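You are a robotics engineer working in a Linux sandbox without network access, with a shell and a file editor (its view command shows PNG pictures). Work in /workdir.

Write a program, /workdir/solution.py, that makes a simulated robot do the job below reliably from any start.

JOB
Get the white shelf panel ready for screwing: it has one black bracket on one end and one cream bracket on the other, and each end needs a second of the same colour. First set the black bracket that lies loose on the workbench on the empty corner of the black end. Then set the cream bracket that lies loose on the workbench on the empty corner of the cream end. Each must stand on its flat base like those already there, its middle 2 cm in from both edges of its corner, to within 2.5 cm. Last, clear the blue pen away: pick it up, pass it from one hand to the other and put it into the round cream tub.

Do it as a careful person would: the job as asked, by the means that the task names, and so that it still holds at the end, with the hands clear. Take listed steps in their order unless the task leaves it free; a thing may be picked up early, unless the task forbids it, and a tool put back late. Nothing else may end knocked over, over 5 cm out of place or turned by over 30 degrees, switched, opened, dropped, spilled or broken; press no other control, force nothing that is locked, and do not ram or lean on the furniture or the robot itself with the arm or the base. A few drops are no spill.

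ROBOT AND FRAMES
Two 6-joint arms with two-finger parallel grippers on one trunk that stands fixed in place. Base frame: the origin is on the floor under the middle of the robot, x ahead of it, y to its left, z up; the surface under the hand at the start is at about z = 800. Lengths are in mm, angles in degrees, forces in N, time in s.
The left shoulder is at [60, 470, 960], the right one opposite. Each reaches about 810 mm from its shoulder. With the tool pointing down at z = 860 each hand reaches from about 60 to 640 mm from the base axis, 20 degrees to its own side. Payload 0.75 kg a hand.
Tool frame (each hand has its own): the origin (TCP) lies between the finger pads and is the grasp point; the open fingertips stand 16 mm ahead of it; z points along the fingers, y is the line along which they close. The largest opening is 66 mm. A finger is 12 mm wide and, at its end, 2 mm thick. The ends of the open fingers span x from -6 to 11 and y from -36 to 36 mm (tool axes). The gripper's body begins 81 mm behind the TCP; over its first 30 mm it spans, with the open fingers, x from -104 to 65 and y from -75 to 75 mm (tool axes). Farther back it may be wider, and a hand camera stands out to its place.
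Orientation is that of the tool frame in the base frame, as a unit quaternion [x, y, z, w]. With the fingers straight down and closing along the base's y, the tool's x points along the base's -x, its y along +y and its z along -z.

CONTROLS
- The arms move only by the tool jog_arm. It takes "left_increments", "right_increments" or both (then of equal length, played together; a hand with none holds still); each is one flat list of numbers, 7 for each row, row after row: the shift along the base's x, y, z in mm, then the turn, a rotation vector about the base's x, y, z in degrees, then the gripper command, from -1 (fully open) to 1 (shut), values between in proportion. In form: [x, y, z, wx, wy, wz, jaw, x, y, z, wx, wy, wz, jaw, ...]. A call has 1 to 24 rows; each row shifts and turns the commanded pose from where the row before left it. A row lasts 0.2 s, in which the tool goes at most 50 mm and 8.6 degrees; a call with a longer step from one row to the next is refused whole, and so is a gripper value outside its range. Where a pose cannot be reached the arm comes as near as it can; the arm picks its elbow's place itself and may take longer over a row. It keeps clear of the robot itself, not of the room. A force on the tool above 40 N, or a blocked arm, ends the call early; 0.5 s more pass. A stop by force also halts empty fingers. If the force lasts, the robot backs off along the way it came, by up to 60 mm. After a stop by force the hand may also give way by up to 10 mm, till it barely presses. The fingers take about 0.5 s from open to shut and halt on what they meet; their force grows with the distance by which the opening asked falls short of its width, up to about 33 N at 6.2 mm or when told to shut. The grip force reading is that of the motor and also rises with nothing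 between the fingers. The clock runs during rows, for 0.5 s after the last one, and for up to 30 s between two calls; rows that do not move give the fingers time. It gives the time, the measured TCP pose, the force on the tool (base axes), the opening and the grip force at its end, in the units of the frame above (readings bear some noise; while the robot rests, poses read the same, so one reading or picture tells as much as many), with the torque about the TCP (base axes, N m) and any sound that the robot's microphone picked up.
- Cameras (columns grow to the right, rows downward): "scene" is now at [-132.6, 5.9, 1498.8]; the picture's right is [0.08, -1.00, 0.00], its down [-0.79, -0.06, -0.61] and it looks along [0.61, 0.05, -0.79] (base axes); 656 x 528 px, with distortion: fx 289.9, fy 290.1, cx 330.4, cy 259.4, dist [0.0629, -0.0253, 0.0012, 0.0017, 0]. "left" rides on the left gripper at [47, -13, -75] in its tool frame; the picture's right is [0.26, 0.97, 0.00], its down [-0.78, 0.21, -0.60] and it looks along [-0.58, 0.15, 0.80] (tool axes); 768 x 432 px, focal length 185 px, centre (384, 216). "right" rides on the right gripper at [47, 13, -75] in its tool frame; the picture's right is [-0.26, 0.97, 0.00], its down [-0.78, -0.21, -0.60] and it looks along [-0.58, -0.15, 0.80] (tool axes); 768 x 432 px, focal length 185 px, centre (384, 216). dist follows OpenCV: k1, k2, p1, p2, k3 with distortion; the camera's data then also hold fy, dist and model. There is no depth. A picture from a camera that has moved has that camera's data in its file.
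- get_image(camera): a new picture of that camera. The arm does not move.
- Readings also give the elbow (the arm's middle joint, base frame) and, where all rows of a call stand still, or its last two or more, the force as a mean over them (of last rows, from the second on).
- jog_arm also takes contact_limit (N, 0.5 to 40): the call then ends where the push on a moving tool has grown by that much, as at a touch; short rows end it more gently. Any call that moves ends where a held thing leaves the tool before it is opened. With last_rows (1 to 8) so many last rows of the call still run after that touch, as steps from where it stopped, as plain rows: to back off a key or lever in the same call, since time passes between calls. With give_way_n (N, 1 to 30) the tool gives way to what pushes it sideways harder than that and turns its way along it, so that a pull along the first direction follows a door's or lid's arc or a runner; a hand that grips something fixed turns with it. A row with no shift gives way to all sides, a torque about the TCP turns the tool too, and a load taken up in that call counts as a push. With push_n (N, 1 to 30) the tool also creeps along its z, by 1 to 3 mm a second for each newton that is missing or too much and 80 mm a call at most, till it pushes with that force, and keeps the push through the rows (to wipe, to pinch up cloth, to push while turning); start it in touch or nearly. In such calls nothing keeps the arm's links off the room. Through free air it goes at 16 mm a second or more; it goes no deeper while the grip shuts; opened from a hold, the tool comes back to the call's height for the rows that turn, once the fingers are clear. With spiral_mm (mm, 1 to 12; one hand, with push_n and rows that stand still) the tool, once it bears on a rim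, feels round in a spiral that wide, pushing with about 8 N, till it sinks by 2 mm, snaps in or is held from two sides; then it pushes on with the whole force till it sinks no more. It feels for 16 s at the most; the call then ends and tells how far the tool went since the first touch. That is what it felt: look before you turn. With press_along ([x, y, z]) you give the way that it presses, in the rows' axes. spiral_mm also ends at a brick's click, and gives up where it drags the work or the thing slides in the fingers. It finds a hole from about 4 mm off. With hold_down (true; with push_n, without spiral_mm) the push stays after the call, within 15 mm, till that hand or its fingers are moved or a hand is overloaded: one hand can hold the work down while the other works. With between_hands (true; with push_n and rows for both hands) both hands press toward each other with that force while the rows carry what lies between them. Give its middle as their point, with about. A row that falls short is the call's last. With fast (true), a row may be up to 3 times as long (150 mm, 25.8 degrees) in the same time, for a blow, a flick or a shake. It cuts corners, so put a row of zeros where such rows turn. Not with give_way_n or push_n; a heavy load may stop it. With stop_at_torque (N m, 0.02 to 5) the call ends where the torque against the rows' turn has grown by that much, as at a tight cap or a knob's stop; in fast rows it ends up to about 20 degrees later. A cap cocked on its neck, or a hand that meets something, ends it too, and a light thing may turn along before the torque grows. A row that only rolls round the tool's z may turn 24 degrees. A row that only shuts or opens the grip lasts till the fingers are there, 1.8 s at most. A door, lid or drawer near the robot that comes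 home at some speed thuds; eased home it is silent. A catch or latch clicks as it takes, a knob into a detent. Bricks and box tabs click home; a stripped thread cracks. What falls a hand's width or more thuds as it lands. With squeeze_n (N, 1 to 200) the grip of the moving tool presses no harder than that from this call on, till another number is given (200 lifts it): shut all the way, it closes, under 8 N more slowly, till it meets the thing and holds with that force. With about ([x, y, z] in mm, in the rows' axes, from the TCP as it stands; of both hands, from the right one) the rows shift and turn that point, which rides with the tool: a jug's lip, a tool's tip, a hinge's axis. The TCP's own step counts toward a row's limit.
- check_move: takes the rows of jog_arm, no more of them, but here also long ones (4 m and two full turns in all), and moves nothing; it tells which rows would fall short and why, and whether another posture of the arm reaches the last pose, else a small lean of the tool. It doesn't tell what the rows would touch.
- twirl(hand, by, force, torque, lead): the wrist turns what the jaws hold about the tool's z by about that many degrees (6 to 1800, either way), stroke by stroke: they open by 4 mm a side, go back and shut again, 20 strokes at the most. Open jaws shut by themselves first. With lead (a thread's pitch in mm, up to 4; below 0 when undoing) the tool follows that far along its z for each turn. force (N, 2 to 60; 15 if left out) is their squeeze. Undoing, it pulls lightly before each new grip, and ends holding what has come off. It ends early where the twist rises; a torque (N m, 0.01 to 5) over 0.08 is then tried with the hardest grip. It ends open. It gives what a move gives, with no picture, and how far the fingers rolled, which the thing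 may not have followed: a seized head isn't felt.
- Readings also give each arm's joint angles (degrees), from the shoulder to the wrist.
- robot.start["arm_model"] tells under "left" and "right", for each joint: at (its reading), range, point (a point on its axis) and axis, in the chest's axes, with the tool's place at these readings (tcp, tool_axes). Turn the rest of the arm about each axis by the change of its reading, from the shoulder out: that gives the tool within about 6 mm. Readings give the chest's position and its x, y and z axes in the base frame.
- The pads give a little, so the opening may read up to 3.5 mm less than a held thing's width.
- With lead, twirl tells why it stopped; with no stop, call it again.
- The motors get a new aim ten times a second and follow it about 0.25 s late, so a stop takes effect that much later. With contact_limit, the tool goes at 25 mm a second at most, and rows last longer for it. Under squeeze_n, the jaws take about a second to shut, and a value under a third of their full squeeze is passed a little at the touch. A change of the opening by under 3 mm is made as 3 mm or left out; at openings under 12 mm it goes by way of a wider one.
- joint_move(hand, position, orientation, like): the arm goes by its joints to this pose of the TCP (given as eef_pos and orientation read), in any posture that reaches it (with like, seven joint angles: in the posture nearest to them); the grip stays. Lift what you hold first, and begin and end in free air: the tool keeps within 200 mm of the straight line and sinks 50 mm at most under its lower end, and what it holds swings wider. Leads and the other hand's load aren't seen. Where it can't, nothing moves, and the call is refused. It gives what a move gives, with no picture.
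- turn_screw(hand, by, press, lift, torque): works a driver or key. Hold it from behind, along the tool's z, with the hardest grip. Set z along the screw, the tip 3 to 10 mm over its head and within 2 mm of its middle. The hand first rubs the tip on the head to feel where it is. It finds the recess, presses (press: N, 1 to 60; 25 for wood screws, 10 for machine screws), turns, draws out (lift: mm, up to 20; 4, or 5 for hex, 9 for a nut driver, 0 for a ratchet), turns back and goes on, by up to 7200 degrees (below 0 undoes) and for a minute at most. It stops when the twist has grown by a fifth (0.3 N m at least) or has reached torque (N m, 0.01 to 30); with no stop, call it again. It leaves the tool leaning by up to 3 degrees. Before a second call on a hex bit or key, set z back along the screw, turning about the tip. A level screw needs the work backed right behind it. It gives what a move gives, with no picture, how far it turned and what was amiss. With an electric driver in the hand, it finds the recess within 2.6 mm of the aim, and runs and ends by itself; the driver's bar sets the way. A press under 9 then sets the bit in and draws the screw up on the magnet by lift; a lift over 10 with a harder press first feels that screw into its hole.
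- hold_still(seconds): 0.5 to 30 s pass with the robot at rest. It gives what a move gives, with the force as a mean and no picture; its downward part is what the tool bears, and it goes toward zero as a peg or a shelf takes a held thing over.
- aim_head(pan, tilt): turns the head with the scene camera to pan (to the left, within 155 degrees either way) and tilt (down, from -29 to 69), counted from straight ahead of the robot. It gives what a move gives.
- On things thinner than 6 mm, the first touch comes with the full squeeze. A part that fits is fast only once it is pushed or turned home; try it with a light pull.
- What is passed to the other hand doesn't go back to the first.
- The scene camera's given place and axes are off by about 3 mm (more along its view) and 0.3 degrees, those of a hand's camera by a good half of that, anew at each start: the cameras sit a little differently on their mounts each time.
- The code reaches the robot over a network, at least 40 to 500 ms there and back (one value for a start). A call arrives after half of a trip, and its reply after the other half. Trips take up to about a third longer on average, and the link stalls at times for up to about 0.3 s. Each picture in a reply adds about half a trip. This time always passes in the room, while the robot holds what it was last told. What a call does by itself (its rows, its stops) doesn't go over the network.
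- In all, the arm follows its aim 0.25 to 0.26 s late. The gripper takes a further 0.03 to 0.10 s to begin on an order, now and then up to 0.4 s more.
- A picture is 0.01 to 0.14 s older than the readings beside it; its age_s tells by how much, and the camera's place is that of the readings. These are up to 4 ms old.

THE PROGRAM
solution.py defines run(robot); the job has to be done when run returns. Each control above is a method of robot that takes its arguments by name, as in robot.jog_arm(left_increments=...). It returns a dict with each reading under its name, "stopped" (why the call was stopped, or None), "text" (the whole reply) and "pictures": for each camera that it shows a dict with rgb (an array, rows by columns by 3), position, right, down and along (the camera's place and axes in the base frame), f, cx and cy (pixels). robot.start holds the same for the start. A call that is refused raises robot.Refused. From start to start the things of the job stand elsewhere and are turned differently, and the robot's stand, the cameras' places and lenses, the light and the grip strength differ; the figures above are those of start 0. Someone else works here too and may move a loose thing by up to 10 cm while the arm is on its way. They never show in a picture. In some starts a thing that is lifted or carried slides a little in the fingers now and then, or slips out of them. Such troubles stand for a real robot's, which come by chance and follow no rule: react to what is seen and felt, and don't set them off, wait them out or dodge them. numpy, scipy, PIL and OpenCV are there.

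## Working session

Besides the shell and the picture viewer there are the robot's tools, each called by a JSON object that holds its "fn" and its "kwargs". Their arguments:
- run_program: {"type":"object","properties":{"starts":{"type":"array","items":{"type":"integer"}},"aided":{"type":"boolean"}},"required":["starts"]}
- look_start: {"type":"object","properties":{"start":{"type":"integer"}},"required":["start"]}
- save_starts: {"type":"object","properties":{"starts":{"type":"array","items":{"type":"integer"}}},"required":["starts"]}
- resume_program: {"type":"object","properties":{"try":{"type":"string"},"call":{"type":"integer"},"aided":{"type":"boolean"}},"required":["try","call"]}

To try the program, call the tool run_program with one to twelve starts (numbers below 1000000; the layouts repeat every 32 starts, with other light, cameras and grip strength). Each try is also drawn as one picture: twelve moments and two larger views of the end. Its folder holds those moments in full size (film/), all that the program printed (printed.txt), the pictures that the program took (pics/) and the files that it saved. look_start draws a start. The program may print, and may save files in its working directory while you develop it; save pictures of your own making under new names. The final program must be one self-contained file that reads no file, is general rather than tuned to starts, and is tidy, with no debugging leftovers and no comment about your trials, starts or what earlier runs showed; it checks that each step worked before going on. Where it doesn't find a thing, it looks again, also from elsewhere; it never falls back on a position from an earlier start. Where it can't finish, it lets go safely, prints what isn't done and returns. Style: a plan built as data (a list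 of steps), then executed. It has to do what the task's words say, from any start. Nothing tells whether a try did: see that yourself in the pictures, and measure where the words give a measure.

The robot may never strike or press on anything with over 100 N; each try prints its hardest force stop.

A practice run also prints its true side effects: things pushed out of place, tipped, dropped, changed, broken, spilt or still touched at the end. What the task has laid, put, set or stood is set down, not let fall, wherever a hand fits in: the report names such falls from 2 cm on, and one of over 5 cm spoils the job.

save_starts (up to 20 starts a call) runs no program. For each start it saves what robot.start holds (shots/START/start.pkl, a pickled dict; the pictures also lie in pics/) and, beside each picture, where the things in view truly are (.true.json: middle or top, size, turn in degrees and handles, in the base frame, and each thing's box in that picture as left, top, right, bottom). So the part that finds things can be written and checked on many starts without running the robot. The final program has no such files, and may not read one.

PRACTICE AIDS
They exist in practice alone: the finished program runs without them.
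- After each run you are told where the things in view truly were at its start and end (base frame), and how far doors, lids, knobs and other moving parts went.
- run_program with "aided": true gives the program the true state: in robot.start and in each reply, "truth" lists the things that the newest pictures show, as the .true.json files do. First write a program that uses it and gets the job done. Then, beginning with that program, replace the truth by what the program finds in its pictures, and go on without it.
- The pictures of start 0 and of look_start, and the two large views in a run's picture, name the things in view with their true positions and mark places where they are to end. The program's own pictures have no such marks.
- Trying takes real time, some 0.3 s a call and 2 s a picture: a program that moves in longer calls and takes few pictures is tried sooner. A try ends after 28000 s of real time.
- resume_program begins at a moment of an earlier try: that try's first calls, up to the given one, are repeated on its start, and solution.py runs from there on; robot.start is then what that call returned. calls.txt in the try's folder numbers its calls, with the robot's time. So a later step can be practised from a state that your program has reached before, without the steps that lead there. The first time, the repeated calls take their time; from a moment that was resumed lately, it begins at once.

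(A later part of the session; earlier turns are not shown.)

{"fn": "run_program", "kwargs": {"starts": [67,68,69,70,71,72,73,75,76,77,81,82], "aided": true}}

```text
start 67: the program ran to its end; ended at 255 s after 182 calls; force stops 0; side effects: none; picture: runs/016_start67/film.png
truly, at the start (base frame, mm): shelf bracket middle [410.0, -386.0, 809.0], turned -168.0 degrees; shelf panel face top [382.0, -143.0, 810.0], turned -45.0 degrees; shelf bracket middle [452.0, -10.0, 809.0], turned -90.0 degrees; ballpoint pen middle [324.0, -277.0, 804.0], turned 95.0 degrees; screw tub middle [614.0, -59.0, 843.0], turned 178.0 degrees; shelf bracket middle [242.0, -59.0, 819.0], turned -90.0 degrees; shelf panel middle [382.0, -143.0, 805.0], turned -45.0 degrees; crumpled paper wipe middle [435.0, 257.0, 812.0], its own corners [[419.0, 305.0, 808.0], [402.0, 200.0, 805.0], [475.0, 211.0, 813.0], [450.0, 318.0, 815.0]], 67% lying open; shelf bracket middle [529.0, -229.0, 819.0], turned -135.0 degrees; steel pincers middle [443.0, 292.0, 805.0], turned -155.0 degrees; pincers handle middle [448.0, 306.0, 804.0], turned to 0.0 degrees (shut 0.0, open 30.0); spray button middle [705.0, -10.0, 915.0], slid to -0.0 (shut 0.0, open 4.0); sprayer collar middle [705.0, -10.0, 898.0], turned 110.0 degrees
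truly, at the end (base frame, mm): shelf bracket middle [456.0, -288.0, 819.0], turned 101.0 degrees; shelf panel face top [382.0, -143.0, 810.0], turned -45.0 degrees; shelf bracket middle [309.0, -6.0, 819.0], turned -90.0 degrees; ballpoint pen middle [596.0, -51.0, 866.0], turned -57.0 degrees; screw tub middle [614.0, -59.0, 843.0], turned 178.0 degrees; screw box middle [364.0, 429.0, 828.0], turned -66.0 degrees; notched plastic strip middle [414.0, 536.0, 801.0], turned -64.0 degrees; plastic sliver middle [479.0, 401.0, 803.0], turned -61.0 degrees; pincers handle middle [448.0, 306.0, 804.0], turned to 0.0 degrees (shut 0.0, open 30.0); steel pincers middle [443.0, 292.0, 805.0], turned -155.0 degrees; crumpled paper wipe middle [435.0, 257.0, 812.0], its own corners [[419.0, 305.0, 808.0], [402.0, 200.0, 805.0], [475.0, 211.0, 813.0], [450.0, 318.0, 815.0]], 67% lying open; long drawer board middle [626.0, -604.0, 885.0], turned -6.0 degrees; long drawer board middle [626.0, -602.0, 875.0], turned -6.0 degrees; long drawer board middle [628.0, -603.0, 865.0], turned -6.0 degrees; marking gauge strip middle [556.0, 296.0, 804.0], turned -102.0 degrees; long drawer board middle [627.0, -599.0, 855.0], turned -6.0 degrees
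truly, parts that move: pincers handle turns from 0 (shut) to 30 (open) degrees: 0 at the start, 0 to 0 on the way, 0 at the end; spray button slides from 0 (shut) to 4 (open) mm: -0 at the start, -0 to -0 on the way, -0 at the end; tape hook slides from 0 (shut) to 400 (open) mm: -0 at the start, -0 to -0 on the way, -0 at the end; tape lock slides from 0 (shut) to 7 (open) mm: 0 at the start, 0 to 0 on the way, 0 at the end; battery release button slides from 0 (shut) to 4 (open) mm: -0 at the start, -0 to -0 on the way, -0 at the end

start 68: the program ran to its end; ended at 250 s after 170 calls; force stops 0; side effects: none; picture: runs/016_start68/film.png
truly, at the start (base frame, mm): shelf bracket middle [314.0, -348.0, 809.0], turned 131.0 degrees; shelf panel face top [382.0, -93.0, 810.0], turned -45.0 degrees; shelf bracket middle [453.0, 40.0, 809.0], turned -90.0 degrees; ballpoint pen middle [324.0, -227.0, 804.0], turned 95.0 degrees; screw tub middle [590.0, 10.0, 843.0], turned -90.0 degrees; shelf bracket middle [242.0, -9.0, 819.0], turned -90.0 degrees; shelf panel middle [382.0, -93.0, 805.0], turned -45.0 degrees; shelf bracket middle [529.0, -179.0, 819.0], turned -135.0 degrees; crumpled paper wipe middle [435.0, 307.0, 812.0], its own corners [[419.0, 355.0, 808.0], [402.0, 250.0, 805.0], [475.0, 261.0, 813.0], [450.0, 368.0, 815.0]], 67% lying open; spray button middle [705.0, 40.0, 915.0], slid to -0.0 (shut 0.0, open 4.0); sprayer collar middle [705.0, 40.0, 898.0], turned 110.0 degrees; steel pincers middle [443.0, 342.0, 805.0], turned -155.0 degrees; pincers handle middle [448.0, 356.0, 804.0], turned to 0.0 degrees (shut 0.0, open 30.0)
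truly, at the end (base frame, mm): shelf bracket middle [457.0, -232.0, 819.0], turned 99.0 degrees; shelf panel face top [382.0, -93.0, 810.0], turned -45.0 degrees; shelf bracket middle [309.0, 51.0, 819.0], turned -91.0 degrees; ballpoint pen middle [572.0, 22.0, 866.0], turned -24.0 degrees; screw tub middle [590.0, 10.0, 843.0], turned -90.0 degrees; screw box middle [365.0, 479.0, 828.0], turned -66.0 degrees; notched plastic strip middle [414.0, 586.0, 801.0], turned -64.0 degrees; plastic sliver middle [479.0, 451.0, 803.0], turned -61.0 degrees; pincers handle middle [448.0, 356.0, 804.0], turned to 0.0 degrees (shut 0.0, open 30.0); crumpled paper wipe middle [435.0, 307.0, 812.0], its own corners [[419.0, 355.0, 808.0], [402.0, 250.0, 805.0], [475.0, 261.0, 813.0], [450.0, 368.0, 815.0]], 67% lying open; steel pincers middle [443.0, 342.0, 805.0], turned -155.0 degrees; long drawer board middle [626.0, -554.0, 885.0], turned -6.0 degrees; long drawer board middle [626.0, -552.0, 875.0], turned -6.0 degrees; marking gauge strip middle [556.0, 346.0, 804.0], turned -102.0 degrees; long drawer board middle [628.0, -553.0, 865.0], turned -6.0 degrees; long drawer board middle [627.0, -549.0, 855.0], turned -6.0 degrees
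truly, parts that move: spray button slides from 0 (shut) to 4 (open) mm: -0 at the start, -0 to -0 on the way, -0 at the end; pincers handle turns from 0 (shut) to 30 (open) degrees: 0 at the start, 0 to 0 on the way, 0 at the end; tape lock slides from 0 (shut) to 7 (open) mm: 0 at the start, 0 to 0 on the way, 0 at the end; tape hook slides from 0 (shut) to 400 (open) mm: -0 at the start, -0 to -0 on the way, -0 at the end

start 69: the program ran to its end; ended at 309 s after 186 calls; force stops 0; side effects: none; picture: runs/016_start69/film.png
truly, at the start (base frame, mm): shelf bracket middle [307.0, -323.0, 809.0], turned -46.0 degrees; shelf panel face top [382.0, -93.0, 810.0], turned -45.0 degrees; shelf bracket middle [453.0, 40.0, 809.0], turned -90.0 degrees; ballpoint pen middle [324.0, -227.0, 804.0], turned 95.0 degrees; screw tub middle [633.0, 118.0, 843.0], turned 92.0 degrees; shelf bracket middle [242.0, -9.0, 819.0], turned -90.0 degrees; shelf panel middle [382.0, -93.0, 805.0], turned -45.0 degrees; shelf bracket middle [529.0, -179.0, 819.0], turned -135.0 degrees; crumpled paper wipe middle [435.0, 307.0, 812.0], its own corners [[419.0, 355.0, 808.0], [402.0, 250.0, 805.0], [475.0, 261.0, 813.0], [450.0, 368.0, 815.0]], 67% lying open; steel pincers middle [443.0, 342.0, 805.0], turned -155.0 degrees; pincers handle middle [448.0, 356.0, 804.0], turned to -0.0 degrees (shut 0.0, open 30.0); wrist loop middle [669.0, -216.0, 803.0]
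truly, at the end (base frame, mm): shelf bracket middle [457.0, -239.0, 819.0], turned -80.0 degrees; shelf panel face top [382.0, -93.0, 810.0], turned -45.0 degrees; shelf bracket middle [309.0, 51.0, 819.0], turned -91.0 degrees; ballpoint pen middle [625.0, 135.0, 864.0], turned -43.0 degrees; screw tub middle [633.0, 118.0, 843.0], turned 92.0 degrees; screw box middle [365.0, 479.0, 828.0], turned -66.0 degrees; notched plastic strip middle [414.0, 586.0, 801.0], turned -64.0 degrees; plastic sliver middle [479.0, 451.0, 803.0], turned -61.0 degrees; pincers handle middle [448.0, 356.0, 804.0], turned to -0.0 degrees (shut 0.0, open 30.0); crumpled paper wipe middle [435.0, 307.0, 812.0], its own corners [[419.0, 355.0, 808.0], [402.0, 250.0, 805.0], [475.0, 261.0, 813.0], [450.0, 368.0, 815.0]], 67% lying open; steel pincers middle [443.0, 342.0, 805.0], turned -155.0 degrees; long drawer board middle [626.0, -554.0, 885.0], turned -6.0 degrees; long drawer board middle [626.0, -552.0, 875.0], turned -6.0 degrees; marking gauge strip middle [556.0, 346.0, 804.0], turned -102.0 degrees; long drawer board middle [628.0, -553.0, 865.0], turned -6.0 degrees; long drawer board middle [627.0, -549.0, 855.0], turned -6.0 degrees
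truly, parts that move: pincers handle turns from 0 (shut) to 30 (open) degrees: -0 at the start, -0 to -0 on the way, -0 at the end; spray button slides from 0 (shut) to 4 (open) mm: -0 at the start, -0 to -0 on the way, -0 at the end; tape hook slides from 0 (shut) to 400 (open) mm: -0 at the start, -0 to -0 on the way, -0 at the end; tape lock slides from 0 (shut) to 7 (open) mm: 0 at the start, 0 to 0 on the way, 0 at the end
Setback: the black bracket is not where it was

start 70: the program ran to its end; ended at 307 s after 186 calls; force stops 0; side effects: none; picture: runs/016_start70/film.png
truly, at the start (base frame, mm): shelf bracket middle [399.0, -368.0, 809.0], turned -133.0 degrees; shelf panel face top [382.0, -143.0, 810.0], turned -45.0 degrees; shelf bracket middle [452.0, -10.0, 809.0], turned -90.0 degrees; ballpoint pen middle [324.0, -277.0, 804.0], turned 95.0 degrees; screw tub middle [624.0, 87.0, 843.0], turned -163.0 degrees; shelf bracket middle [242.0, -59.0, 819.0], turned -90.0 degrees; shelf bracket middle [529.0, -229.0, 819.0], turned -135.0 degrees; shelf panel middle [382.0, -143.0, 805.0], turned -45.0 degrees; crumpled paper wipe middle [435.0, 257.0, 812.0], its own corners [[419.0, 305.0, 808.0], [402.0, 200.0, 805.0], [475.0, 211.0, 813.0], [450.0, 318.0, 815.0]], 67% lying open; tape measure middle [671.0, -194.0, 818.0], turned 50.0 degrees; wrist loop middle [669.0, -266.0, 803.0]; steel pincers middle [443.0, 292.0, 805.0], turned -155.0 degrees; pincers handle middle [448.0, 306.0, 804.0], turned to -0.0 degrees (shut 0.0, open 30.0); spray button middle [705.0, -10.0, 915.0], slid to -0.0 (shut 0.0, open 4.0); sprayer collar middle [705.0, -10.0, 898.0], turned 110.0 degrees; marking gauge strip middle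 [556.0, 296.0, 804.0], turned -102.0 degrees
truly, at the end (base frame, mm): shelf bracket middle [457.0, -285.0, 819.0], turned 106.0 degrees; shelf panel face top [382.0, -143.0, 810.0], turned -45.0 degrees; shelf bracket middle [305.0, 3.0, 819.0], turned -88.0 degrees; ballpoint pen middle [606.0, 90.0, 864.0], turned 15.0 degrees; screw tub middle [625.0, 87.0, 843.0], turned -163.0 degrees; screw box middle [364.0, 429.0, 828.0], turned -66.0 degrees; notched plastic strip middle [414.0, 536.0, 801.0], turned -64.0 degrees; plastic sliver middle [479.0, 401.0, 803.0], turned -61.0 degrees; pincers handle middle [448.0, 306.0, 804.0], turned to -0.0 degrees (shut 0.0, open 30.0); steel pincers middle [443.0, 292.0, 805.0], turned -155.0 degrees; crumpled paper wipe middle [435.0, 257.0, 812.0], its own corners [[419.0, 305.0, 808.0], [402.0, 200.0, 805.0], [475.0, 211.0, 813.0], [450.0, 318.0, 815.0]], 67% lying open; long drawer board middle [626.0, -604.0, 885.0], turned -6.0 degrees; long drawer board middle [626.0, -602.0, 875.0], turned -6.0 degrees; long drawer board middle [628.0, -603.0, 865.0], turned -6.0 degrees; long drawer board middle [627.0, -599.0, 855.0], turned -6.0 degrees; marking gauge strip middle [556.0, 296.0, 804.0], turned -102.0 degrees
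truly, parts that move: pincers handle turns from 0 (shut) to 30 (open) degrees: -0 at the start, -0 to -0 on the way, -0 at the end; spray button slides from 0 (shut) to 4 (open) mm: -0 at the start, -0 to -0 on the way, -0 at the end; tape hook slides from 0 (shut) to 400 (open) mm: -0 at the start, -0 to -0 on the way, -0 at the end; tape lock slides from 0 (shut) to 7 (open) mm: 0 at the start, 0 to 0 on the way, 0 at the end
Setback: the tub was moved

start 71: the program ran to its end; ended at 273 s after 183 calls; force stops 0; side effects: none; picture: runs/016_start71/film.png
truly, at the start (base frame, mm): shelf bracket middle [432.0, -314.0, 809.0], turned -105.0 degrees; shelf panel face top [382.0, -93.0, 810.0], turned -45.0 degrees; shelf bracket middle [453.0, 40.0, 809.0], turned -90.0 degrees; ballpoint pen middle [324.0, -227.0, 804.0], turned 95.0 degrees; screw tub middle [614.0, 82.0, 843.0], turned -167.0 degrees; shelf bracket middle [242.0, -9.0, 819.0], turned -90.0 degrees; shelf panel middle [382.0, -93.0, 805.0], turned -45.0 degrees; shelf bracket middle [529.0, -179.0, 819.0], turned -135.0 degrees; crumpled paper wipe middle [435.0, 308.0, 812.0], its own corners [[419.0, 355.0, 808.0], [402.0, 250.0, 805.0], [475.0, 261.0, 813.0], [450.0, 368.0, 815.0]], 67% lying open; tape measure middle [671.0, -144.0, 818.0], turned 50.0 degrees; wrist loop middle [669.0, -216.0, 803.0]; steel pincers middle [443.0, 342.0, 805.0], turned -155.0 degrees; pincers handle middle [448.0, 356.0, 804.0], turned to 0.0 degrees (shut 0.0, open 30.0)
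truly, at the end (base frame, mm): shelf bracket middle [460.0, -235.0, 819.0], turned -89.0 degrees; shelf panel face top [382.0, -93.0, 810.0], turned -45.0 degrees; shelf bracket middle [304.0, 60.0, 819.0], turned -70.0 degrees; ballpoint pen middle [616.0, 102.0, 864.0], turned -41.0 degrees; screw tub middle [614.0, 81.0, 843.0], turned -168.0 degrees; screw box middle [364.0, 480.0, 828.0], turned -66.0 degrees; notched plastic strip middle [414.0, 586.0, 801.0], turned -64.0 degrees; plastic sliver middle [479.0, 451.0, 803.0], turned -61.0 degrees; pincers handle middle [448.0, 356.0, 804.0], turned to 0.0 degrees (shut 0.0, open 30.0); crumpled paper wipe middle [435.0, 308.0, 812.0], its own corners [[419.0, 355.0, 808.0], [402.0, 250.0, 805.0], [475.0, 261.0, 813.0], [450.0, 368.0, 815.0]], 67% lying open; steel pincers middle [443.0, 342.0, 805.0], turned -155.0 degrees; long drawer board middle [626.0, -553.0, 885.0], turned -6.0 degrees; long drawer board middle [626.0, -551.0, 875.0], turned -6.0 degrees; marking gauge strip middle [556.0, 346.0, 804.0], turned -102.0 degrees; long drawer board middle [628.0, -553.0, 865.0], turned -6.0 degrees; long drawer board middle [627.0, -549.0, 855.0], turned -6.0 degrees
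truly, parts that move: pincers handle turns from 0 (shut) to 30 (open) degrees: 0 at the start, 0 to 0 on the way, 0 at the end; tape hook slides from 0 (shut) to 400 (open) mm: -0 at the start, -0 to -0 on the way, -0 at the end; spray button slides from 0 (shut) to 4 (open) mm: -0 at the start, -0 to -0 on the way, -0 at the end; tape lock slides from 0 (shut) to 7 (open) mm: 0 at the start, 0 to 0 on the way, 0 at the end
Setback: the cream bracket is not where it was

start 72: the program ran to its end; ended at 263 s after 168 calls; force stops 0; side effects: none; picture: runs/016_start72/film.png
truly, at the start (base frame, mm): shelf bracket middle [429.0, -313.0, 809.0], turned 4.0 degrees; shelf panel face top [382.0, -43.0, 810.0], turned -45.0 degrees; shelf bracket middle [453.0, 90.0, 809.0], turned -90.0 degrees; ballpoint pen middle [324.0, -177.0, 804.0], turned 95.0 degrees; screw tub middle [641.0, 185.0, 843.0], turned 67.0 degrees; shelf bracket middle [242.0, 41.0, 819.0], turned -90.0 degrees; drill shaving middle [255.0, 150.0, 803.0], turned 126.0 degrees; shelf panel middle [382.0, -43.0, 805.0], turned -45.0 degrees; shelf bracket middle [529.0, -129.0, 819.0], turned -135.0 degrees; crumpled paper wipe middle [435.0, 357.0, 812.0], its own corners [[419.0, 405.0, 808.0], [402.0, 300.0, 805.0], [475.0, 311.0, 813.0], [450.0, 418.0, 815.0]], 67% lying open; steel pincers middle [443.0, 392.0, 805.0], turned -155.0 degrees; pincers handle middle [448.0, 406.0, 804.0], turned to -0.0 degrees (shut 0.0, open 30.0); tape measure middle [671.0, -94.0, 818.0], turned 50.0 degrees; wrist loop middle [669.0, -166.0, 803.0]
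truly, at the end (base frame, mm): shelf bracket middle [455.0, -186.0, 819.0], turned -71.0 degrees; shelf panel face top [383.0, -43.0, 810.0], turned -45.0 degrees; shelf bracket middle [308.0, 102.0, 819.0], turned -91.0 degrees; ballpoint pen middle [623.0, 180.0, 865.0], turned 10.0 degrees; screw tub middle [642.0, 184.0, 843.0], turned 67.0 degrees; screw box middle [365.0, 529.0, 828.0], turned -66.0 degrees; crumpled paper wipe middle [435.0, 357.0, 812.0], its own corners [[419.0, 405.0, 808.0], [402.0, 300.0, 805.0], [475.0, 311.0, 813.0], [450.0, 418.0, 815.0]], 67% lying open; pincers handle middle [448.0, 406.0, 804.0], turned to -0.0 degrees (shut 0.0, open 30.0); steel pincers middle [443.0, 392.0, 805.0], turned -155.0 degrees; plastic sliver middle [479.0, 501.0, 803.0], turned -61.0 degrees; notched plastic strip middle [414.0, 636.0, 801.0], turned -64.0 degrees; long drawer board middle [626.0, -504.0, 885.0], turned -6.0 degrees; long drawer board middle [626.0, -502.0, 875.0], turned -6.0 degrees; marking gauge strip middle [556.0, 396.0, 804.0], turned -102.0 degrees; long drawer board middle [628.0, -503.0, 865.0], turned -6.0 degrees; long drawer board middle [627.0, -499.0, 855.0], turned -6.0 degrees
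truly, parts that move: pincers handle turns from 0 (shut) to 30 (open) degrees: -0 at the start, -0 to -0 on the way, -0 at the end; spray button slides from 0 (shut) to 4 (open) mm: -0 at the start, -0 to -0 on the way, -0 at the end; tape hook slides from 0 (shut) to 400 (open) mm: -0 at the start, -0 to -0 on the way, -0 at the end; tape lock slides from 0 (shut) to 7 (open) mm: 0 at the start, 0 to 0 on the way, 0 at the end

start 73: the program ran to its end; ended at 250 s after 165 calls; force stops 0; side effects: none; picture: runs/016_start73/film.png
truly, at the start (base frame, mm): shelf bracket middle [387.0, -375.0, 809.0], turned -27.0 degrees; shelf panel face top [382.0, -93.0, 810.0], turned -45.0 degrees; shelf bracket middle [453.0, 40.0, 809.0], turned -90.0 degrees; ballpoint pen middle [324.0, -227.0, 804.0], turned 95.0 degrees; screw tub middle [618.0, 7.0, 843.0], turned -2.0 degrees; shelf bracket middle [242.0, -9.0, 819.0], turned -90.0 degrees; shelf panel middle [382.0, -93.0, 805.0], turned -45.0 degrees; shelf bracket middle [529.0, -179.0, 819.0], turned -135.0 degrees; crumpled paper wipe middle [435.0, 307.0, 812.0], its own corners [[419.0, 355.0, 808.0], [402.0, 250.0, 805.0], [475.0, 261.0, 813.0], [450.0, 368.0, 815.0]], 67% lying open; spray button middle [705.0, 40.0, 915.0], slid to -0.0 (shut 0.0, open 4.0); steel pincers middle [443.0, 342.0, 805.0], turned -155.0 degrees; tape measure middle [671.0, -144.0, 818.0], turned 50.0 degrees; pincers handle middle [448.0, 356.0, 804.0], turned to 0.0 degrees (shut 0.0, open 30.0); sprayer collar middle [705.0, 40.0, 898.0], turned 110.0 degrees
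truly, at the end (base frame, mm): shelf bracket middle [457.0, -237.0, 819.0], turned -72.0 degrees; shelf panel face top [383.0, -93.0, 810.0], turned -45.0 degrees; shelf bracket middle [306.0, 51.0, 819.0], turned -92.0 degrees; ballpoint pen middle [609.0, 17.0, 860.0], turned -41.0 degrees; screw tub middle [618.0, 7.0, 843.0], turned -2.0 degrees; screw box middle [365.0, 479.0, 828.0], turned -66.0 degrees; notched plastic strip middle [414.0, 586.0, 801.0], turned -64.0 degrees; plastic sliver middle [479.0, 451.0, 803.0], turned -61.0 degrees; pincers handle middle [448.0, 356.0, 804.0], turned to 0.0 degrees (shut 0.0, open 30.0); crumpled paper wipe middle [435.0, 307.0, 812.0], its own corners [[419.0, 355.0, 808.0], [402.0, 250.0, 805.0], [475.0, 261.0, 813.0], [450.0, 368.0, 815.0]], 67% lying open; steel pincers middle [443.0, 342.0, 805.0], turned -155.0 degrees; long drawer board middle [626.0, -554.0, 885.0], turned -6.0 degrees; long drawer board middle [626.0, -552.0, 875.0], turned -6.0 degrees; long drawer board middle [628.0, -553.0, 865.0], turned -6.0 degrees; marking gauge strip middle [556.0, 346.0, 804.0], turned -102.0 degrees; long drawer board middle [627.0, -549.0, 855.0], turned -6.0 degrees
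truly, parts that move: spray button slides from 0 (shut) to 4 (open) mm: -0 at the start, -0 to -0 on the way, -0 at the end; pincers handle turns from 0 (shut) to 30 (open) degrees: 0 at the start, 0 to 0 on the way, 0 at the end; tape hook slides from 0 (shut) to 400 (open) mm: -0 at the start, -0 to -0 on the way, -0 at the end; tape lock slides from 0 (shut) to 7 (open) mm: 0 at the start, 0 to 0 on the way, 0 at the end; battery release button slides from 0 (shut) to 4 (open) mm: -0 at the start, -0 to -0 on the way, -0 at the end

start 75: the program ran to its end; ended at 291 s after 179 calls; force stops 0; side effects: none; picture: runs/016_start75/film.png
truly, at the start (base frame, mm): shelf bracket middle [359.0, -268.0, 809.0], turned -56.0 degrees; shelf panel face top [382.0, -43.0, 810.0], turned -45.0 degrees; shelf bracket middle [453.0, 90.0, 809.0], turned -90.0 degrees; ballpoint pen middle [324.0, -177.0, 804.0], turned 95.0 degrees; screw tub middle [577.0, 185.0, 843.0], turned 90.0 degrees; shelf bracket middle [242.0, 41.0, 819.0], turned -90.0 degrees; shelf panel middle [382.0, -43.0, 805.0], turned -45.0 degrees; crumpled paper wipe middle [435.0, 357.0, 812.0], its own corners [[419.0, 405.0, 808.0], [402.0, 300.0, 805.0], [475.0, 311.0, 813.0], [450.0, 418.0, 815.0]], 67% lying open; shelf bracket middle [529.0, -129.0, 819.0], turned -135.0 degrees; steel pincers middle [443.0, 392.0, 805.0], turned -155.0 degrees; pincers handle middle [448.0, 406.0, 804.0], turned to 0.0 degrees (shut 0.0, open 30.0); spray button middle [705.0, 90.0, 915.0], slid to -0.0 (shut 0.0, open 4.0); sprayer collar middle [705.0, 90.0, 898.0], turned 110.0 degrees; marking gauge strip middle [556.0, 396.0, 804.0], turned -102.0 degrees; small spray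 bottle middle [705.0, 90.0, 851.0], turned 110.0 degrees
truly, at the end (base frame, mm): shelf bracket middle [459.0, -186.0, 819.0], turned -85.0 degrees; shelf panel face top [383.0, -43.0, 810.0], turned -45.0 degrees; shelf bracket middle [309.0, 101.0, 819.0], turned -93.0 degrees; ballpoint pen middle [553.0, 190.0, 867.0], turned 17.0 degrees; screw tub middle [577.0, 185.0, 843.0], turned 90.0 degrees; screw box middle [365.0, 529.0, 828.0], turned -66.0 degrees; crumpled paper wipe middle [435.0, 357.0, 812.0], its own corners [[419.0, 405.0, 808.0], [402.0, 300.0, 805.0], [475.0, 311.0, 813.0], [450.0, 418.0, 815.0]], 67% lying open; pincers handle middle [448.0, 406.0, 804.0], turned to 0.0 degrees (shut 0.0, open 30.0); steel pincers middle [443.0, 392.0, 805.0], turned -155.0 degrees; plastic sliver middle [479.0, 501.0, 803.0], turned -61.0 degrees; notched plastic strip middle [414.0, 636.0, 801.0], turned -64.0 degrees; long drawer board middle [626.0, -504.0, 885.0], turned -6.0 degrees; long drawer board middle [626.0, -502.0, 875.0], turned -6.0 degrees; marking gauge strip middle [556.0, 396.0, 804.0], turned -102.0 degrees; long drawer board middle [628.0, -503.0, 865.0], turned -6.0 degrees; long drawer board middle [627.0, -499.0, 855.0], turned -6.0 degrees
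truly, parts that move: pincers handle turns from 0 (shut) to 30 (open) degrees: 0 at the start, 0 to 0 on the way, 0 at the end; spray button slides from 0 (shut) to 4 (open) mm: -0 at the start, -0 to -0 on the way, -0 at the end; tape hook slides from 0 (shut) to 400 (open) mm: -0 at the start, -0 to -0 on the way, -0 at the end; tape lock slides from 0 (shut) to 7 (open) mm: 0 at the start, 0 to 0 on the way, 0 at the end

start 76: the program ran to its end; ended at 289 s after 167 calls; force stops 0; side effects: none; picture: runs/016_start76/film.png
truly, at the start (base frame, mm): shelf bracket middle [371.0, -425.0, 809.0], turned 131.0 degrees; shelf panel face top [382.0, -143.0, 810.0], turned -45.0 degrees; shelf bracket middle [452.0, -10.0, 809.0], turned -90.0 degrees; ballpoint pen middle [324.0, -277.0, 804.0], turned 95.0 degrees; screw tub middle [615.0, 71.0, 843.0], turned -74.0 degrees; shelf bracket middle [242.0, -59.0, 819.0], turned -90.0 degrees; shelf panel middle [382.0, -143.0, 805.0], turned -45.0 degrees; shelf bracket middle [529.0, -229.0, 819.0], turned -135.0 degrees; crumpled paper wipe middle [435.0, 257.0, 812.0], its own corners [[419.0, 305.0, 808.0], [402.0, 200.0, 805.0], [475.0, 211.0, 813.0], [450.0, 318.0, 815.0]], 67% lying open; steel pincers middle [443.0, 292.0, 805.0], turned -155.0 degrees; pincers handle middle [448.0, 306.0, 804.0], turned to -0.0 degrees (shut 0.0, open 30.0); tape measure middle [671.0, -194.0, 818.0], turned 50.0 degrees; marking gauge strip middle [556.0, 296.0, 804.0], turned -102.0 degrees; wrist loop middle [669.0, -266.0, 803.0]; spray button middle [705.0, -10.0, 915.0], slid to -0.0 (shut 0.0, open 4.0)
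truly, at the end (base frame, mm): shelf bracket middle [454.0, -285.0, 819.0], turned 102.0 degrees; shelf panel face top [383.0, -143.0, 810.0], turned -45.0 degrees; shelf bracket middle [305.0, -1.0, 819.0], turned -74.0 degrees; ballpoint pen middle [598.0, 70.0, 863.0], turned 23.0 degrees; screw tub middle [616.0, 71.0, 843.0], turned -74.0 degrees; screw box middle [364.0, 429.0, 828.0], turned -66.0 degrees; notched plastic strip middle [414.0, 536.0, 801.0], turned -64.0 degrees; plastic sliver middle [479.0, 401.0, 803.0], turned -61.0 degrees; pincers handle middle [448.0, 306.0, 804.0], turned to -0.0 degrees (shut 0.0, open 30.0); steel pincers middle [443.0, 292.0, 805.0], turned -155.0 degrees; crumpled paper wipe middle [435.0, 257.0, 812.0], its own corners [[419.0, 305.0, 808.0], [402.0, 200.0, 805.0], [475.0, 211.0, 813.0], [450.0, 318.0, 815.0]], 67% lying open; long drawer board middle [626.0, -604.0, 885.0], turned -6.0 degrees; long drawer board middle [626.0, -602.0, 875.0], turned -6.0 degrees; long drawer board middle [628.0, -603.0, 865.0], turned -6.0 degrees; marking gauge strip middle [556.0, 296.0, 804.0], turned -102.0 degrees; long drawer board middle [627.0, -599.0, 855.0], turned -6.0 degrees
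truly, parts that move: pincers handle turns from 0 (shut) to 30 (open) degrees: -0 at the start, -0 to -0 on the way, -0 at the end; spray button slides from 0 (shut) to 4 (open) mm: -0 at the start, -0 to -0 on the way, -0 at the end; tape hook slides from 0 (shut) to 400 (open) mm: -0 at the start, -0 to -0 on the way, -0 at the end; tape lock slides from 0 (shut) to 7 (open) mm: 0 at the start, 0 to 0 on the way, 0 at the end

start 77: the program ran to its end; ended at 284 s after 195 calls; force stops 0; side effects: none; picture: runs/016_start77/film.png
truly, at the start (base frame, mm): shelf bracket middle [365.0, -383.0, 809.0], turned 143.0 degrees; shelf panel face top [382.0, -93.0, 810.0], turned -45.0 degrees; shelf bracket middle [453.0, 40.0, 809.0], turned -90.0 degrees; ballpoint pen middle [324.0, -227.0, 804.0], turned 95.0 degrees; screw tub middle [622.0, 34.0, 843.0], turned 169.0 degrees; shelf bracket middle [242.0, -9.0, 819.0], turned -90.0 degrees; shelf panel middle [382.0, -93.0, 805.0], turned -45.0 degrees; crumpled paper wipe middle [435.0, 308.0, 812.0], its own corners [[419.0, 355.0, 808.0], [402.0, 250.0, 805.0], [475.0, 261.0, 813.0], [450.0, 368.0, 815.0]], 67% lying open; shelf bracket middle [529.0, -179.0, 819.0], turned -135.0 degrees; steel pincers middle [443.0, 342.0, 805.0], turned -155.0 degrees; pincers handle middle [448.0, 356.0, 804.0], turned to 0.0 degrees (shut 0.0, open 30.0); spray button middle [705.0, 41.0, 915.0], slid to -0.0 (shut 0.0, open 4.0)
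truly, at the end (base frame, mm): shelf bracket middle [454.0, -235.0, 819.0], turned 112.0 degrees; shelf panel face top [382.0, -93.0, 810.0], turned -45.0 degrees; shelf bracket middle [309.0, 52.0, 819.0], turned -90.0 degrees; ballpoint pen middle [609.0, 40.0, 861.0], turned 16.0 degrees; screw tub middle [622.0, 34.0, 843.0], turned 169.0 degrees; screw box middle [364.0, 480.0, 828.0], turned -66.0 degrees; notched plastic strip middle [414.0, 586.0, 801.0], turned -64.0 degrees; pincers handle middle [448.0, 356.0, 804.0], turned to 0.0 degrees (shut 0.0, open 30.0); crumpled paper wipe middle [435.0, 308.0, 812.0], its own corners [[419.0, 355.0, 808.0], [402.0, 250.0, 805.0], [475.0, 261.0, 813.0], [450.0, 368.0, 815.0]], 67% lying open; steel pincers middle [443.0, 342.0, 805.0], turned -155.0 degrees; long drawer board middle [626.0, -553.0, 885.0], turned -6.0 degrees; long drawer board middle [626.0, -551.0, 875.0], turned -6.0 degrees; marking gauge strip middle [556.0, 346.0, 804.0], turned -102.0 degrees; long drawer board middle [628.0, -553.0, 865.0], turned -6.0 degrees; long drawer board middle [627.0, -549.0, 855.0], turned -6.0 degrees; long drawer board middle [630.0, -551.0, 845.0], turned -6.0 degrees
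truly, parts that move: pincers handle turns from 0 (shut) to 30 (open) degrees: 0 at the start, 0 to 0 on the way, 0 at the end; spray button slides from 0 (shut) to 4 (open) mm: -0 at the start, -0 to -0 on the way, -0 at the end; tape hook slides from 0 (shut) to 400 (open) mm: -0 at the start, -0 to -0 on the way, -0 at the end; tape lock slides from 0 (shut) to 7 (open) mm: 0 at the start, 0 to 0 on the way, 0 at the end; battery release button slides from 0 (shut) to 4 (open) mm: -0 at the start, -0 to -0 on the way, -0 at the end
Setback: the right arm stopped in row 5 (right hand): the held thing left the tool; the commanded pose is now the measured one

start 81: the program ran to its end; ended at 294 s after 169 calls; force stops 0; side effects: none; picture: runs/016_start81/film.png
truly, at the start (base frame, mm): shelf bracket middle [376.0, -315.0, 809.0], turned 61.0 degrees; shelf panel face top [382.0, -93.0, 810.0], turned -45.0 degrees; shelf bracket middle [453.0, 40.0, 809.0], turned -90.0 degrees; ballpoint pen middle [324.0, -227.0, 804.0], turned 95.0 degrees; screw tub middle [624.0, -8.0, 843.0], turned -91.0 degrees; shelf bracket middle [242.0, -9.0, 819.0], turned -90.0 degrees; shelf bracket middle [529.0, -179.0, 819.0], turned -135.0 degrees; shelf panel middle [382.0, -93.0, 805.0], turned -45.0 degrees; crumpled paper wipe middle [435.0, 307.0, 812.0], its own corners [[419.0, 355.0, 808.0], [402.0, 250.0, 805.0], [475.0, 261.0, 813.0], [450.0, 368.0, 815.0]], 67% lying open; long drawer board middle [626.0, -554.0, 885.0], turned -6.0 degrees; wrist loop middle [669.0, -216.0, 803.0]; long drawer board middle [626.0, -552.0, 875.0], turned -6.0 degrees; long drawer board middle [628.0, -553.0, 865.0], turned -6.0 degrees; long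 drawer board middle [627.0, -549.0, 855.0], turned -6.0 degrees; tape measure middle [671.0, -144.0, 818.0], turned 50.0 degrees; long drawer board middle [630.0, -551.0, 845.0], turned -6.0 degrees
truly, at the end (base frame, mm): shelf bracket middle [458.0, -235.0, 819.0], turned 77.0 degrees; shelf panel face top [383.0, -93.0, 810.0], turned -45.0 degrees; shelf bracket middle [311.0, 51.0, 819.0], turned -91.0 degrees; ballpoint pen middle [619.0, 6.0, 861.0], turned -42.0 degrees; screw tub middle [624.0, -8.0, 843.0], turned -91.0 degrees; screw box middle [365.0, 479.0, 828.0], turned -66.0 degrees; notched plastic strip middle [414.0, 586.0, 801.0], turned -64.0 degrees; plastic sliver middle [479.0, 451.0, 803.0], turned -61.0 degrees; pincers handle middle [448.0, 356.0, 804.0], turned to -0.0 degrees (shut 0.0, open 30.0); crumpled paper wipe middle [435.0, 307.0, 812.0], its own corners [[419.0, 355.0, 808.0], [402.0, 250.0, 805.0], [475.0, 261.0, 813.0], [450.0, 368.0, 815.0]], 67% lying open; steel pincers middle [443.0, 342.0, 805.0], turned -155.0 degrees; long drawer board middle [626.0, -554.0, 885.0], turned -6.0 degrees; long drawer board middle [626.0, -552.0, 875.0], turned -6.0 degrees; marking gauge strip middle [556.0, 346.0, 804.0], turned -102.0 degrees; long drawer board middle [628.0, -553.0, 865.0], turned -6.0 degrees; long drawer board middle [627.0, -549.0, 855.0], turned -6.0 degrees
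truly, parts that move: pincers handle turns from 0 (shut) to 30 (open) degrees: -0 at the start, -0 to -0 on the way, -0 at the end; spray button slides from 0 (shut) to 4 (open) mm: -0 at the start, -0 to -0 on the way, -0 at the end; tape hook slides from 0 (shut) to 400 (open) mm: -0 at the start, -0 to -0 on the way, -0 at the end; tape lock slides from 0 (shut) to 7 (open) mm: 0 at the start, 0 to 0 on the way, 0 at the end; battery release button slides from 0 (shut) to 4 (open) mm: -0 at the start, -0 to -0 on the way, -0 at the end

start 82: the program ran to its end; ended at 272 s after 186 calls; force stops 0; side effects: none; picture: runs/016_start82/film.png
truly, at the start (base frame, mm): shelf bracket middle [428.0, -360.0, 809.0], turned -161.0 degrees; shelf panel face top [432.0, -93.0, 810.0], turned -45.0 degrees; shelf bracket middle [503.0, 40.0, 809.0], turned -90.0 degrees; ballpoint pen middle [374.0, -227.0, 804.0], turned 95.0 degrees; screw tub middle [706.0, 129.0, 843.0], turned 169.0 degrees; shelf bracket middle [292.0, -9.0, 819.0], turned -90.0 degrees; shelf panel middle [432.0, -93.0, 805.0], turned -45.0 degrees; shelf bracket middle [579.0, -179.0, 819.0], turned -135.0 degrees; crumpled paper wipe middle [485.0, 308.0, 812.0], its own corners [[469.0, 355.0, 808.0], [452.0, 250.0, 805.0], [525.0, 261.0, 813.0], [500.0, 368.0, 815.0]], 67% lying open
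truly, at the end (base frame, mm): shelf bracket middle [502.0, -240.0, 819.0], turned 94.0 degrees; shelf panel face top [432.0, -93.0, 810.0], turned -45.0 degrees; shelf bracket middle [358.0, 49.0, 819.0], turned -93.0 degrees; ballpoint pen middle [694.0, 139.0, 863.0], turned -16.0 degrees; screw tub middle [707.0, 128.0, 843.0], turned 169.0 degrees; screw box middle [414.0, 480.0, 828.0], turned -66.0 degrees; notched plastic strip middle [464.0, 586.0, 801.0], turned -64.0 degrees; pincers handle middle [498.0, 356.0, 804.0], turned to -0.0 degrees (shut 0.0, open 30.0); plastic sliver middle [529.0, 451.0, 803.0], turned -61.0 degrees; crumpled paper wipe middle [485.0, 308.0, 812.0], its own corners [[469.0, 355.0, 808.0], [452.0, 250.0, 805.0], [525.0, 261.0, 813.0], [500.0, 368.0, 815.0]], 67% lying open; steel pincers middle [493.0, 342.0, 805.0], turned -155.0 degrees
truly, parts that move: pincers handle turns from 0 (shut) to 30 (open) degrees: -0 at the start, -0 to -0 on the way, -0 at the end; spray button slides from 0 (shut) to 4 (open) mm: -0 at the start, -0 to -0 on the way, -0 at the end; tape hook slides from 0 (shut) to 400 (open) mm: -0 at the start, -0 to -0 on the way, -0 at the end; tape lock slides from 0 (shut) to 7 (open) mm: 0 at the start, 0 to 0 on the way, 0 at the end
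Setback: the panel is not where it was
Setback: the panel is not where it was
```

```bash
cd /workdir; cat rep_all.py; cat ims.py; cat t_pcu.py; cat calls.py; OMP_NUM_THREADS=1 python rep_all.py '016_*' | tail -20
```

```text
import sys,glob,pickle,os
from replay import *
from multiprocessing import Pool
def f(run):
    F=[];P=[]
    def hook(name,r,L,R,M):
        if name=='panel_close_up': P.append((R.i,M._job.panel.copy(),L['point'],np.packbits(L['view'].clear>0)))
        if name=='fit_bracket':
            p=L['pose'];c=[t['centre'] for t in R.truth if t['name']=='shelf bracket'] or [[0,0,0]]
            F.append((R.i,p,L['support'],L['reach'],np.linalg.norm((np.array(c)-p[:3,3])[:,:2],axis=1).min()))
    out,ims,R,M=replay(run,False,hook=hook);pickle.dump(P,open(run+'/panels.pkl','wb'));pickle.dump(F,open(run+'/fits.pkl','wb'));open(run+'/rep.txt','w').write('\n'.join(out)+'\n');pickle.dump([(i,cv2.imencode('.png',m)[1]) for i,m in ims],open(run+'/ims.pkl','wb'))
if __name__=='__main__':
    cv2.setNumThreads(1)
    with Pool(2) as p: p.map(f,[r for a in sys.argv[1:] for r in sorted(glob.glob('runs/'+a))],1)
# ims.py cols width run:call[,call..][:crop] ...   overlays if any, else raw pictures
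import sys,pickle,cv2,numpy as np
from replay import montage
o=[]
for a in sys.argv[3:]:
    run,calls,*crop=a.split(':');run='runs/'+run
    try: I=dict(pickle.load(open(run+'/ims.pkl','rb'))[::-1])
    except Exception: I={}
    log=None
    for c in calls.split(','):
        raw=c.endswith('r');c=int(c.rstrip('r'))
        if c in I and not raw: m=cv2.imdecode(I[c],1)
        else:
            log=log or pickle.load(open(run+'/log.pkl','rb'));m=np.ascontiguousarray(np.array(list(log[c][2]['pictures'].values())[0]['rgb'],np.uint8)[...,::-1])
        if crop: x,y,w=map(int,crop[0].split(','));m=m[y:y+w*9//16,x:x+w]
        o.append((c,m))
montage(o,int(sys.argv[1]),int(sys.argv[2]))
import pickle,glob,numpy as np,sys
from lib import *
from multiprocessing import Pool
S=[12,12,6,3,3,4]
def variants(v,panel,point):
    pv=into(panel,point)
    yield fit_panel(v,panel,pv,S,(48,20,6))
    G=((0,0),(1,0),(-1,0),(0,1),(0,-1))
    yield fit_panel(v,panel,pv,S,(40,16,6),G)
    yield fit_panel(v,panel,pv,S,(30,14,6),G)
def f(run):
    log=pickle.load(open(run+'/log.pkl','rb'));o=[]
    for i,panel,point,cl in pickle.load(open(run+'/panels.pkl','rb')):
        v=View(list(log[i][2]['pictures'].values())[0]);v.clear=np.unpackbits(cl).reshape(v.clear.shape).astype(np.float32)
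        R=list(variants(v,panel,point));pv=into(panel,point)
        o.append((run[5:],i,[int(n) for p,n in R],[(out_of(p,pv)-point).round().astype(int).tolist() for p,n in R]))
    return o
if __name__=='__main__':
    cv2.setNumThreads(1)
    with Pool(2) as p: O=sum(p.map(f,[x[:-11] for x in sorted(glob.glob('runs/*/panels.pkl'))]),[])
    N=np.array([o[2] for o in O]);print(len(O),N.mean(0),(N<6).sum(0),(N<12).sum(0))
    for o in O:
        if min(o[2])<8 and max(o[2])>4 or np.ptp(np.array(o[3]),axis=0)[:2].max()>3: print(*o)
# calls.py run lo hi
import sys,pickle,numpy as np
log=pickle.load(open('runs/'+sys.argv[1]+'/log.pkl','rb'));last={}
for i,(n,k,r) in enumerate(log):
    show=int(sys.argv[2])<=i<=int(sys.argv[3])
    if isinstance(r,str): print(i,n,r);continue
    if n=='get_image':
        T=[(t['name'][-3:],*[int(x) for x in t['centre']],int(t.get('yaw',0)),t.get('tilt')) for t in r.get('truth',[]) if t['name'] in('ballpoint pen','screw tub','shelf bracket','shelf panel')]
        if show: print(i,k['camera'],[t for t in T if t not in last])
        last.update({t:1 for t in T})
    elif n in('jog_arm','joint_move') and show and len(sys.argv)<5:
        h=k.get('hand') or list(k)[0].split('_')[0];print(i,h[0],np.round(r[h+'_eef_pos']).astype(int),r[h+'_finger_gap'],np.round(r[h+'_contact_force']).astype(int),'STOP' if r['stopped'] else '',r.get('sound') or '')
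```

```bash
cd /workdir && cut -c1-170 runs/016_start82/rep.txt | head -40; echo; cut -c1-170 runs/016_start70/rep.txt | tail -22
```

```text
10 fit_bracket sup 74 black up=1 yaw 18 d [ 3.9 -4.8  1.6] err [-1.  3.  2.]
13 fit_bracket sup 79 black up=1 yaw 18 d [-0.9 -3.1  1.8] err [-2.  0.  2.]
13 cheapest the black bracket -0.4
17 fit_bracket sup 86 black up=1 yaw 18 d [ 0.6 -0.7 -2.7] err [-1. -1. -0.]
19 fit_bracket sup 89 black up=1 yaw 20 d [-0.2 -0.9  0.4] err [-2. -1. -0.]
20 grip right gap 18.2 held [ 3.9 -0.  12.4] q [ 16.  21. 111.   0.  48.  -2.] tilt 0
24 panel_close_up n 16 rot [  0.5   0.2 -46.2]
32 touch_down [9.7 6.7 5.  2.7 2.7 2.6] xy [-4.5 -2.2]
34 panel_close_up n 21 rot [  1.3   0.4 -46.3]
34 fit_bracket sup 89 black up=1 yaw -90 d [-2.2 -1.3 -3.4] err [-3.  2. -1.]
38 panel_close_up n 25 rot [  1.1   0.5 -46.1]
38 fit_bracket sup 104 black up=1 yaw -89 d [-1.5  1.4 -1. ] err [-2.  5.  2.]
43 corner_marks 0.86 [-8.3 -5.5]
46 corner_marks 0.82 [-8.4 -4.7]
50 panel_close_up n 1 rot [ -1.1   0.2 -46. ]
50 fit_bracket sup 122 cream up=1 yaw 88 d [1.2 3.6 2. ] err [-4.  2.  2.]
53 fit_bracket sup 120 cream up=1 yaw 87 d [1.6 0.4 0.2] err [-2.  2.  1.]
53 cheapest the cream bracket 6.8
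58 fit_bracket sup 131 cream up=1 yaw 89 d [ 6.2 -2.4  3.6] err [ 4. -0.  4.]
60 fit_bracket sup 142 black up=1 yaw 89 d [0.1 0.1 0.4] err [ 4. -0.  5.]
61 grip left gap 18.2 held [ 4.1 -0.  14. ] q [ 34.  50.  63.  37.  52. 103.] tilt 35
64 panel_close_up n 5 rot [  2.6  -0.6 -45.4]
66 panel_close_up n 5 rot [ -1.2  -0.  -45.2]
68 panel_close_up n 3 rot [ -1.5  -0.2 -45.1]
69 >>> Setback: the panel is not where it was
77 panel_close_up n 5 rot [  2.5  -1.1 -45.3]
79 panel_close_up n 5 rot [ -1.   -0.4 -44.6]
81 panel_close_up n 3 rot [ -1.5  -0.3 -45.3]
82 >>> Setback: the panel is not where it was
90 panel_close_up n 8 rot [  2.7  -1.5 -45.1]
96 touch_down [13.1 11.2 10.  10. ] xy [ 2.6 -0.8]
98 panel_close_up n 5 rot [ -1.3  -0.6 -44.6]
98 fit_bracket sup 92 black up=1 yaw 87 d [ 0.9 -0.4 -3.2] err [4. 1. 2.]
102 panel_close_up n 15 rot [  0.3   0.1 -45.5]
102 fit_bracket sup 82 cream up=1 yaw 89 d [ 1.3 -3.1 -7.3] err [ 4. -1. -2.]
107 corner_marks 0.42 [-5.3 -3.6]
110 corner_marks 0.40 [-4.7 -3.2]
110 corner_marks 0.83 [-8.4 -5. ]
110 find_tub sup 42 [704.9 132.1 800.1] err [-1.  3.  0.]
113 fit_pen x [ 2.3  2.8  0.   0.   0.  -2.4] res 0.3 ends [[1, 1]] err [-6.  4.  0.]

131 grip left gap 11.2 held [27.9  0.  35.9] q [  44.   20.  109.  117.   40. -142.] tilt 76
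139 find_tub sup 27 [619.5  89.1 806. ] err [-5.  2.  6.]
139 fit_pen x [ 0.8  0.5 -0.4  0.  -3.8 -1.7] res 1.1 ends [[0, 1]] err [-2.  1.  5.]
139 cheapest the tub 10.5
141 fit_pen x [ 0.1 -0.1  0.   0.   0.5 -0.2] res 0.1 ends [[0, 1]] err [-5. -2.  5.]
141 find_tub sup 36 [617.8  83.9 806.5] err [-6. -3.  6.]
154 touch_down [11.1  7.8  6.3  4.5  2.1 -0.4 -1.9 -3.3 -5.5 -5.6 -5.4] xy [-0.5  2.3]
155 find_tub sup 14 [647.2  76.3 800. ] err [ 22. -11.  -0.]
155 find_tub sup 26 [719.  317.6 800. ] err [ 94. 231.   0.]
155 >>> Setback: the tub was moved
162 find_tub sup 39 [625.8  95.9 800. ] err [1. 9. 0.]
164 find_tub sup 27 [623.   88.1 802.7] err [-2.  1.  3.]
164 fit_pen x [-0.1  0.2 -0.   0.  -2.8 -0.1] res 0.2 ends [[0, 1]] err [-2.  2.  6.]
164 cheapest the tub 10.6
166 fit_pen x [-0.1 -0.1  0.1 -0.   0.9  0.5] res 0.3 ends [[0, 1]] err [-5. -2.  5.]
166 find_tub sup 32 [618.8  83.6 806.4] err [-6. -3.  6.]
173 touch_down [13.1  9.4  6.4  5.1  5.1] xy [ 0.4 -0.2]
174 find_tub sup 17 [663.5  69.1 800. ] err [ 39. -18.   0.]
179 find_tub sup 34 [625.5  87.3 802.2] err [0. 0. 2.]
179 shows_pen_in_tub 120
184 corner_marks 0.39 [-6.1 -1.6]
184 corner_marks 1.11 [-9.2  2.5]
```

```bash
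cd /workdir && python ims.py 2 768 016_start82:64,66,68,60 016_start70:155,162
```

```text
(no output)
```

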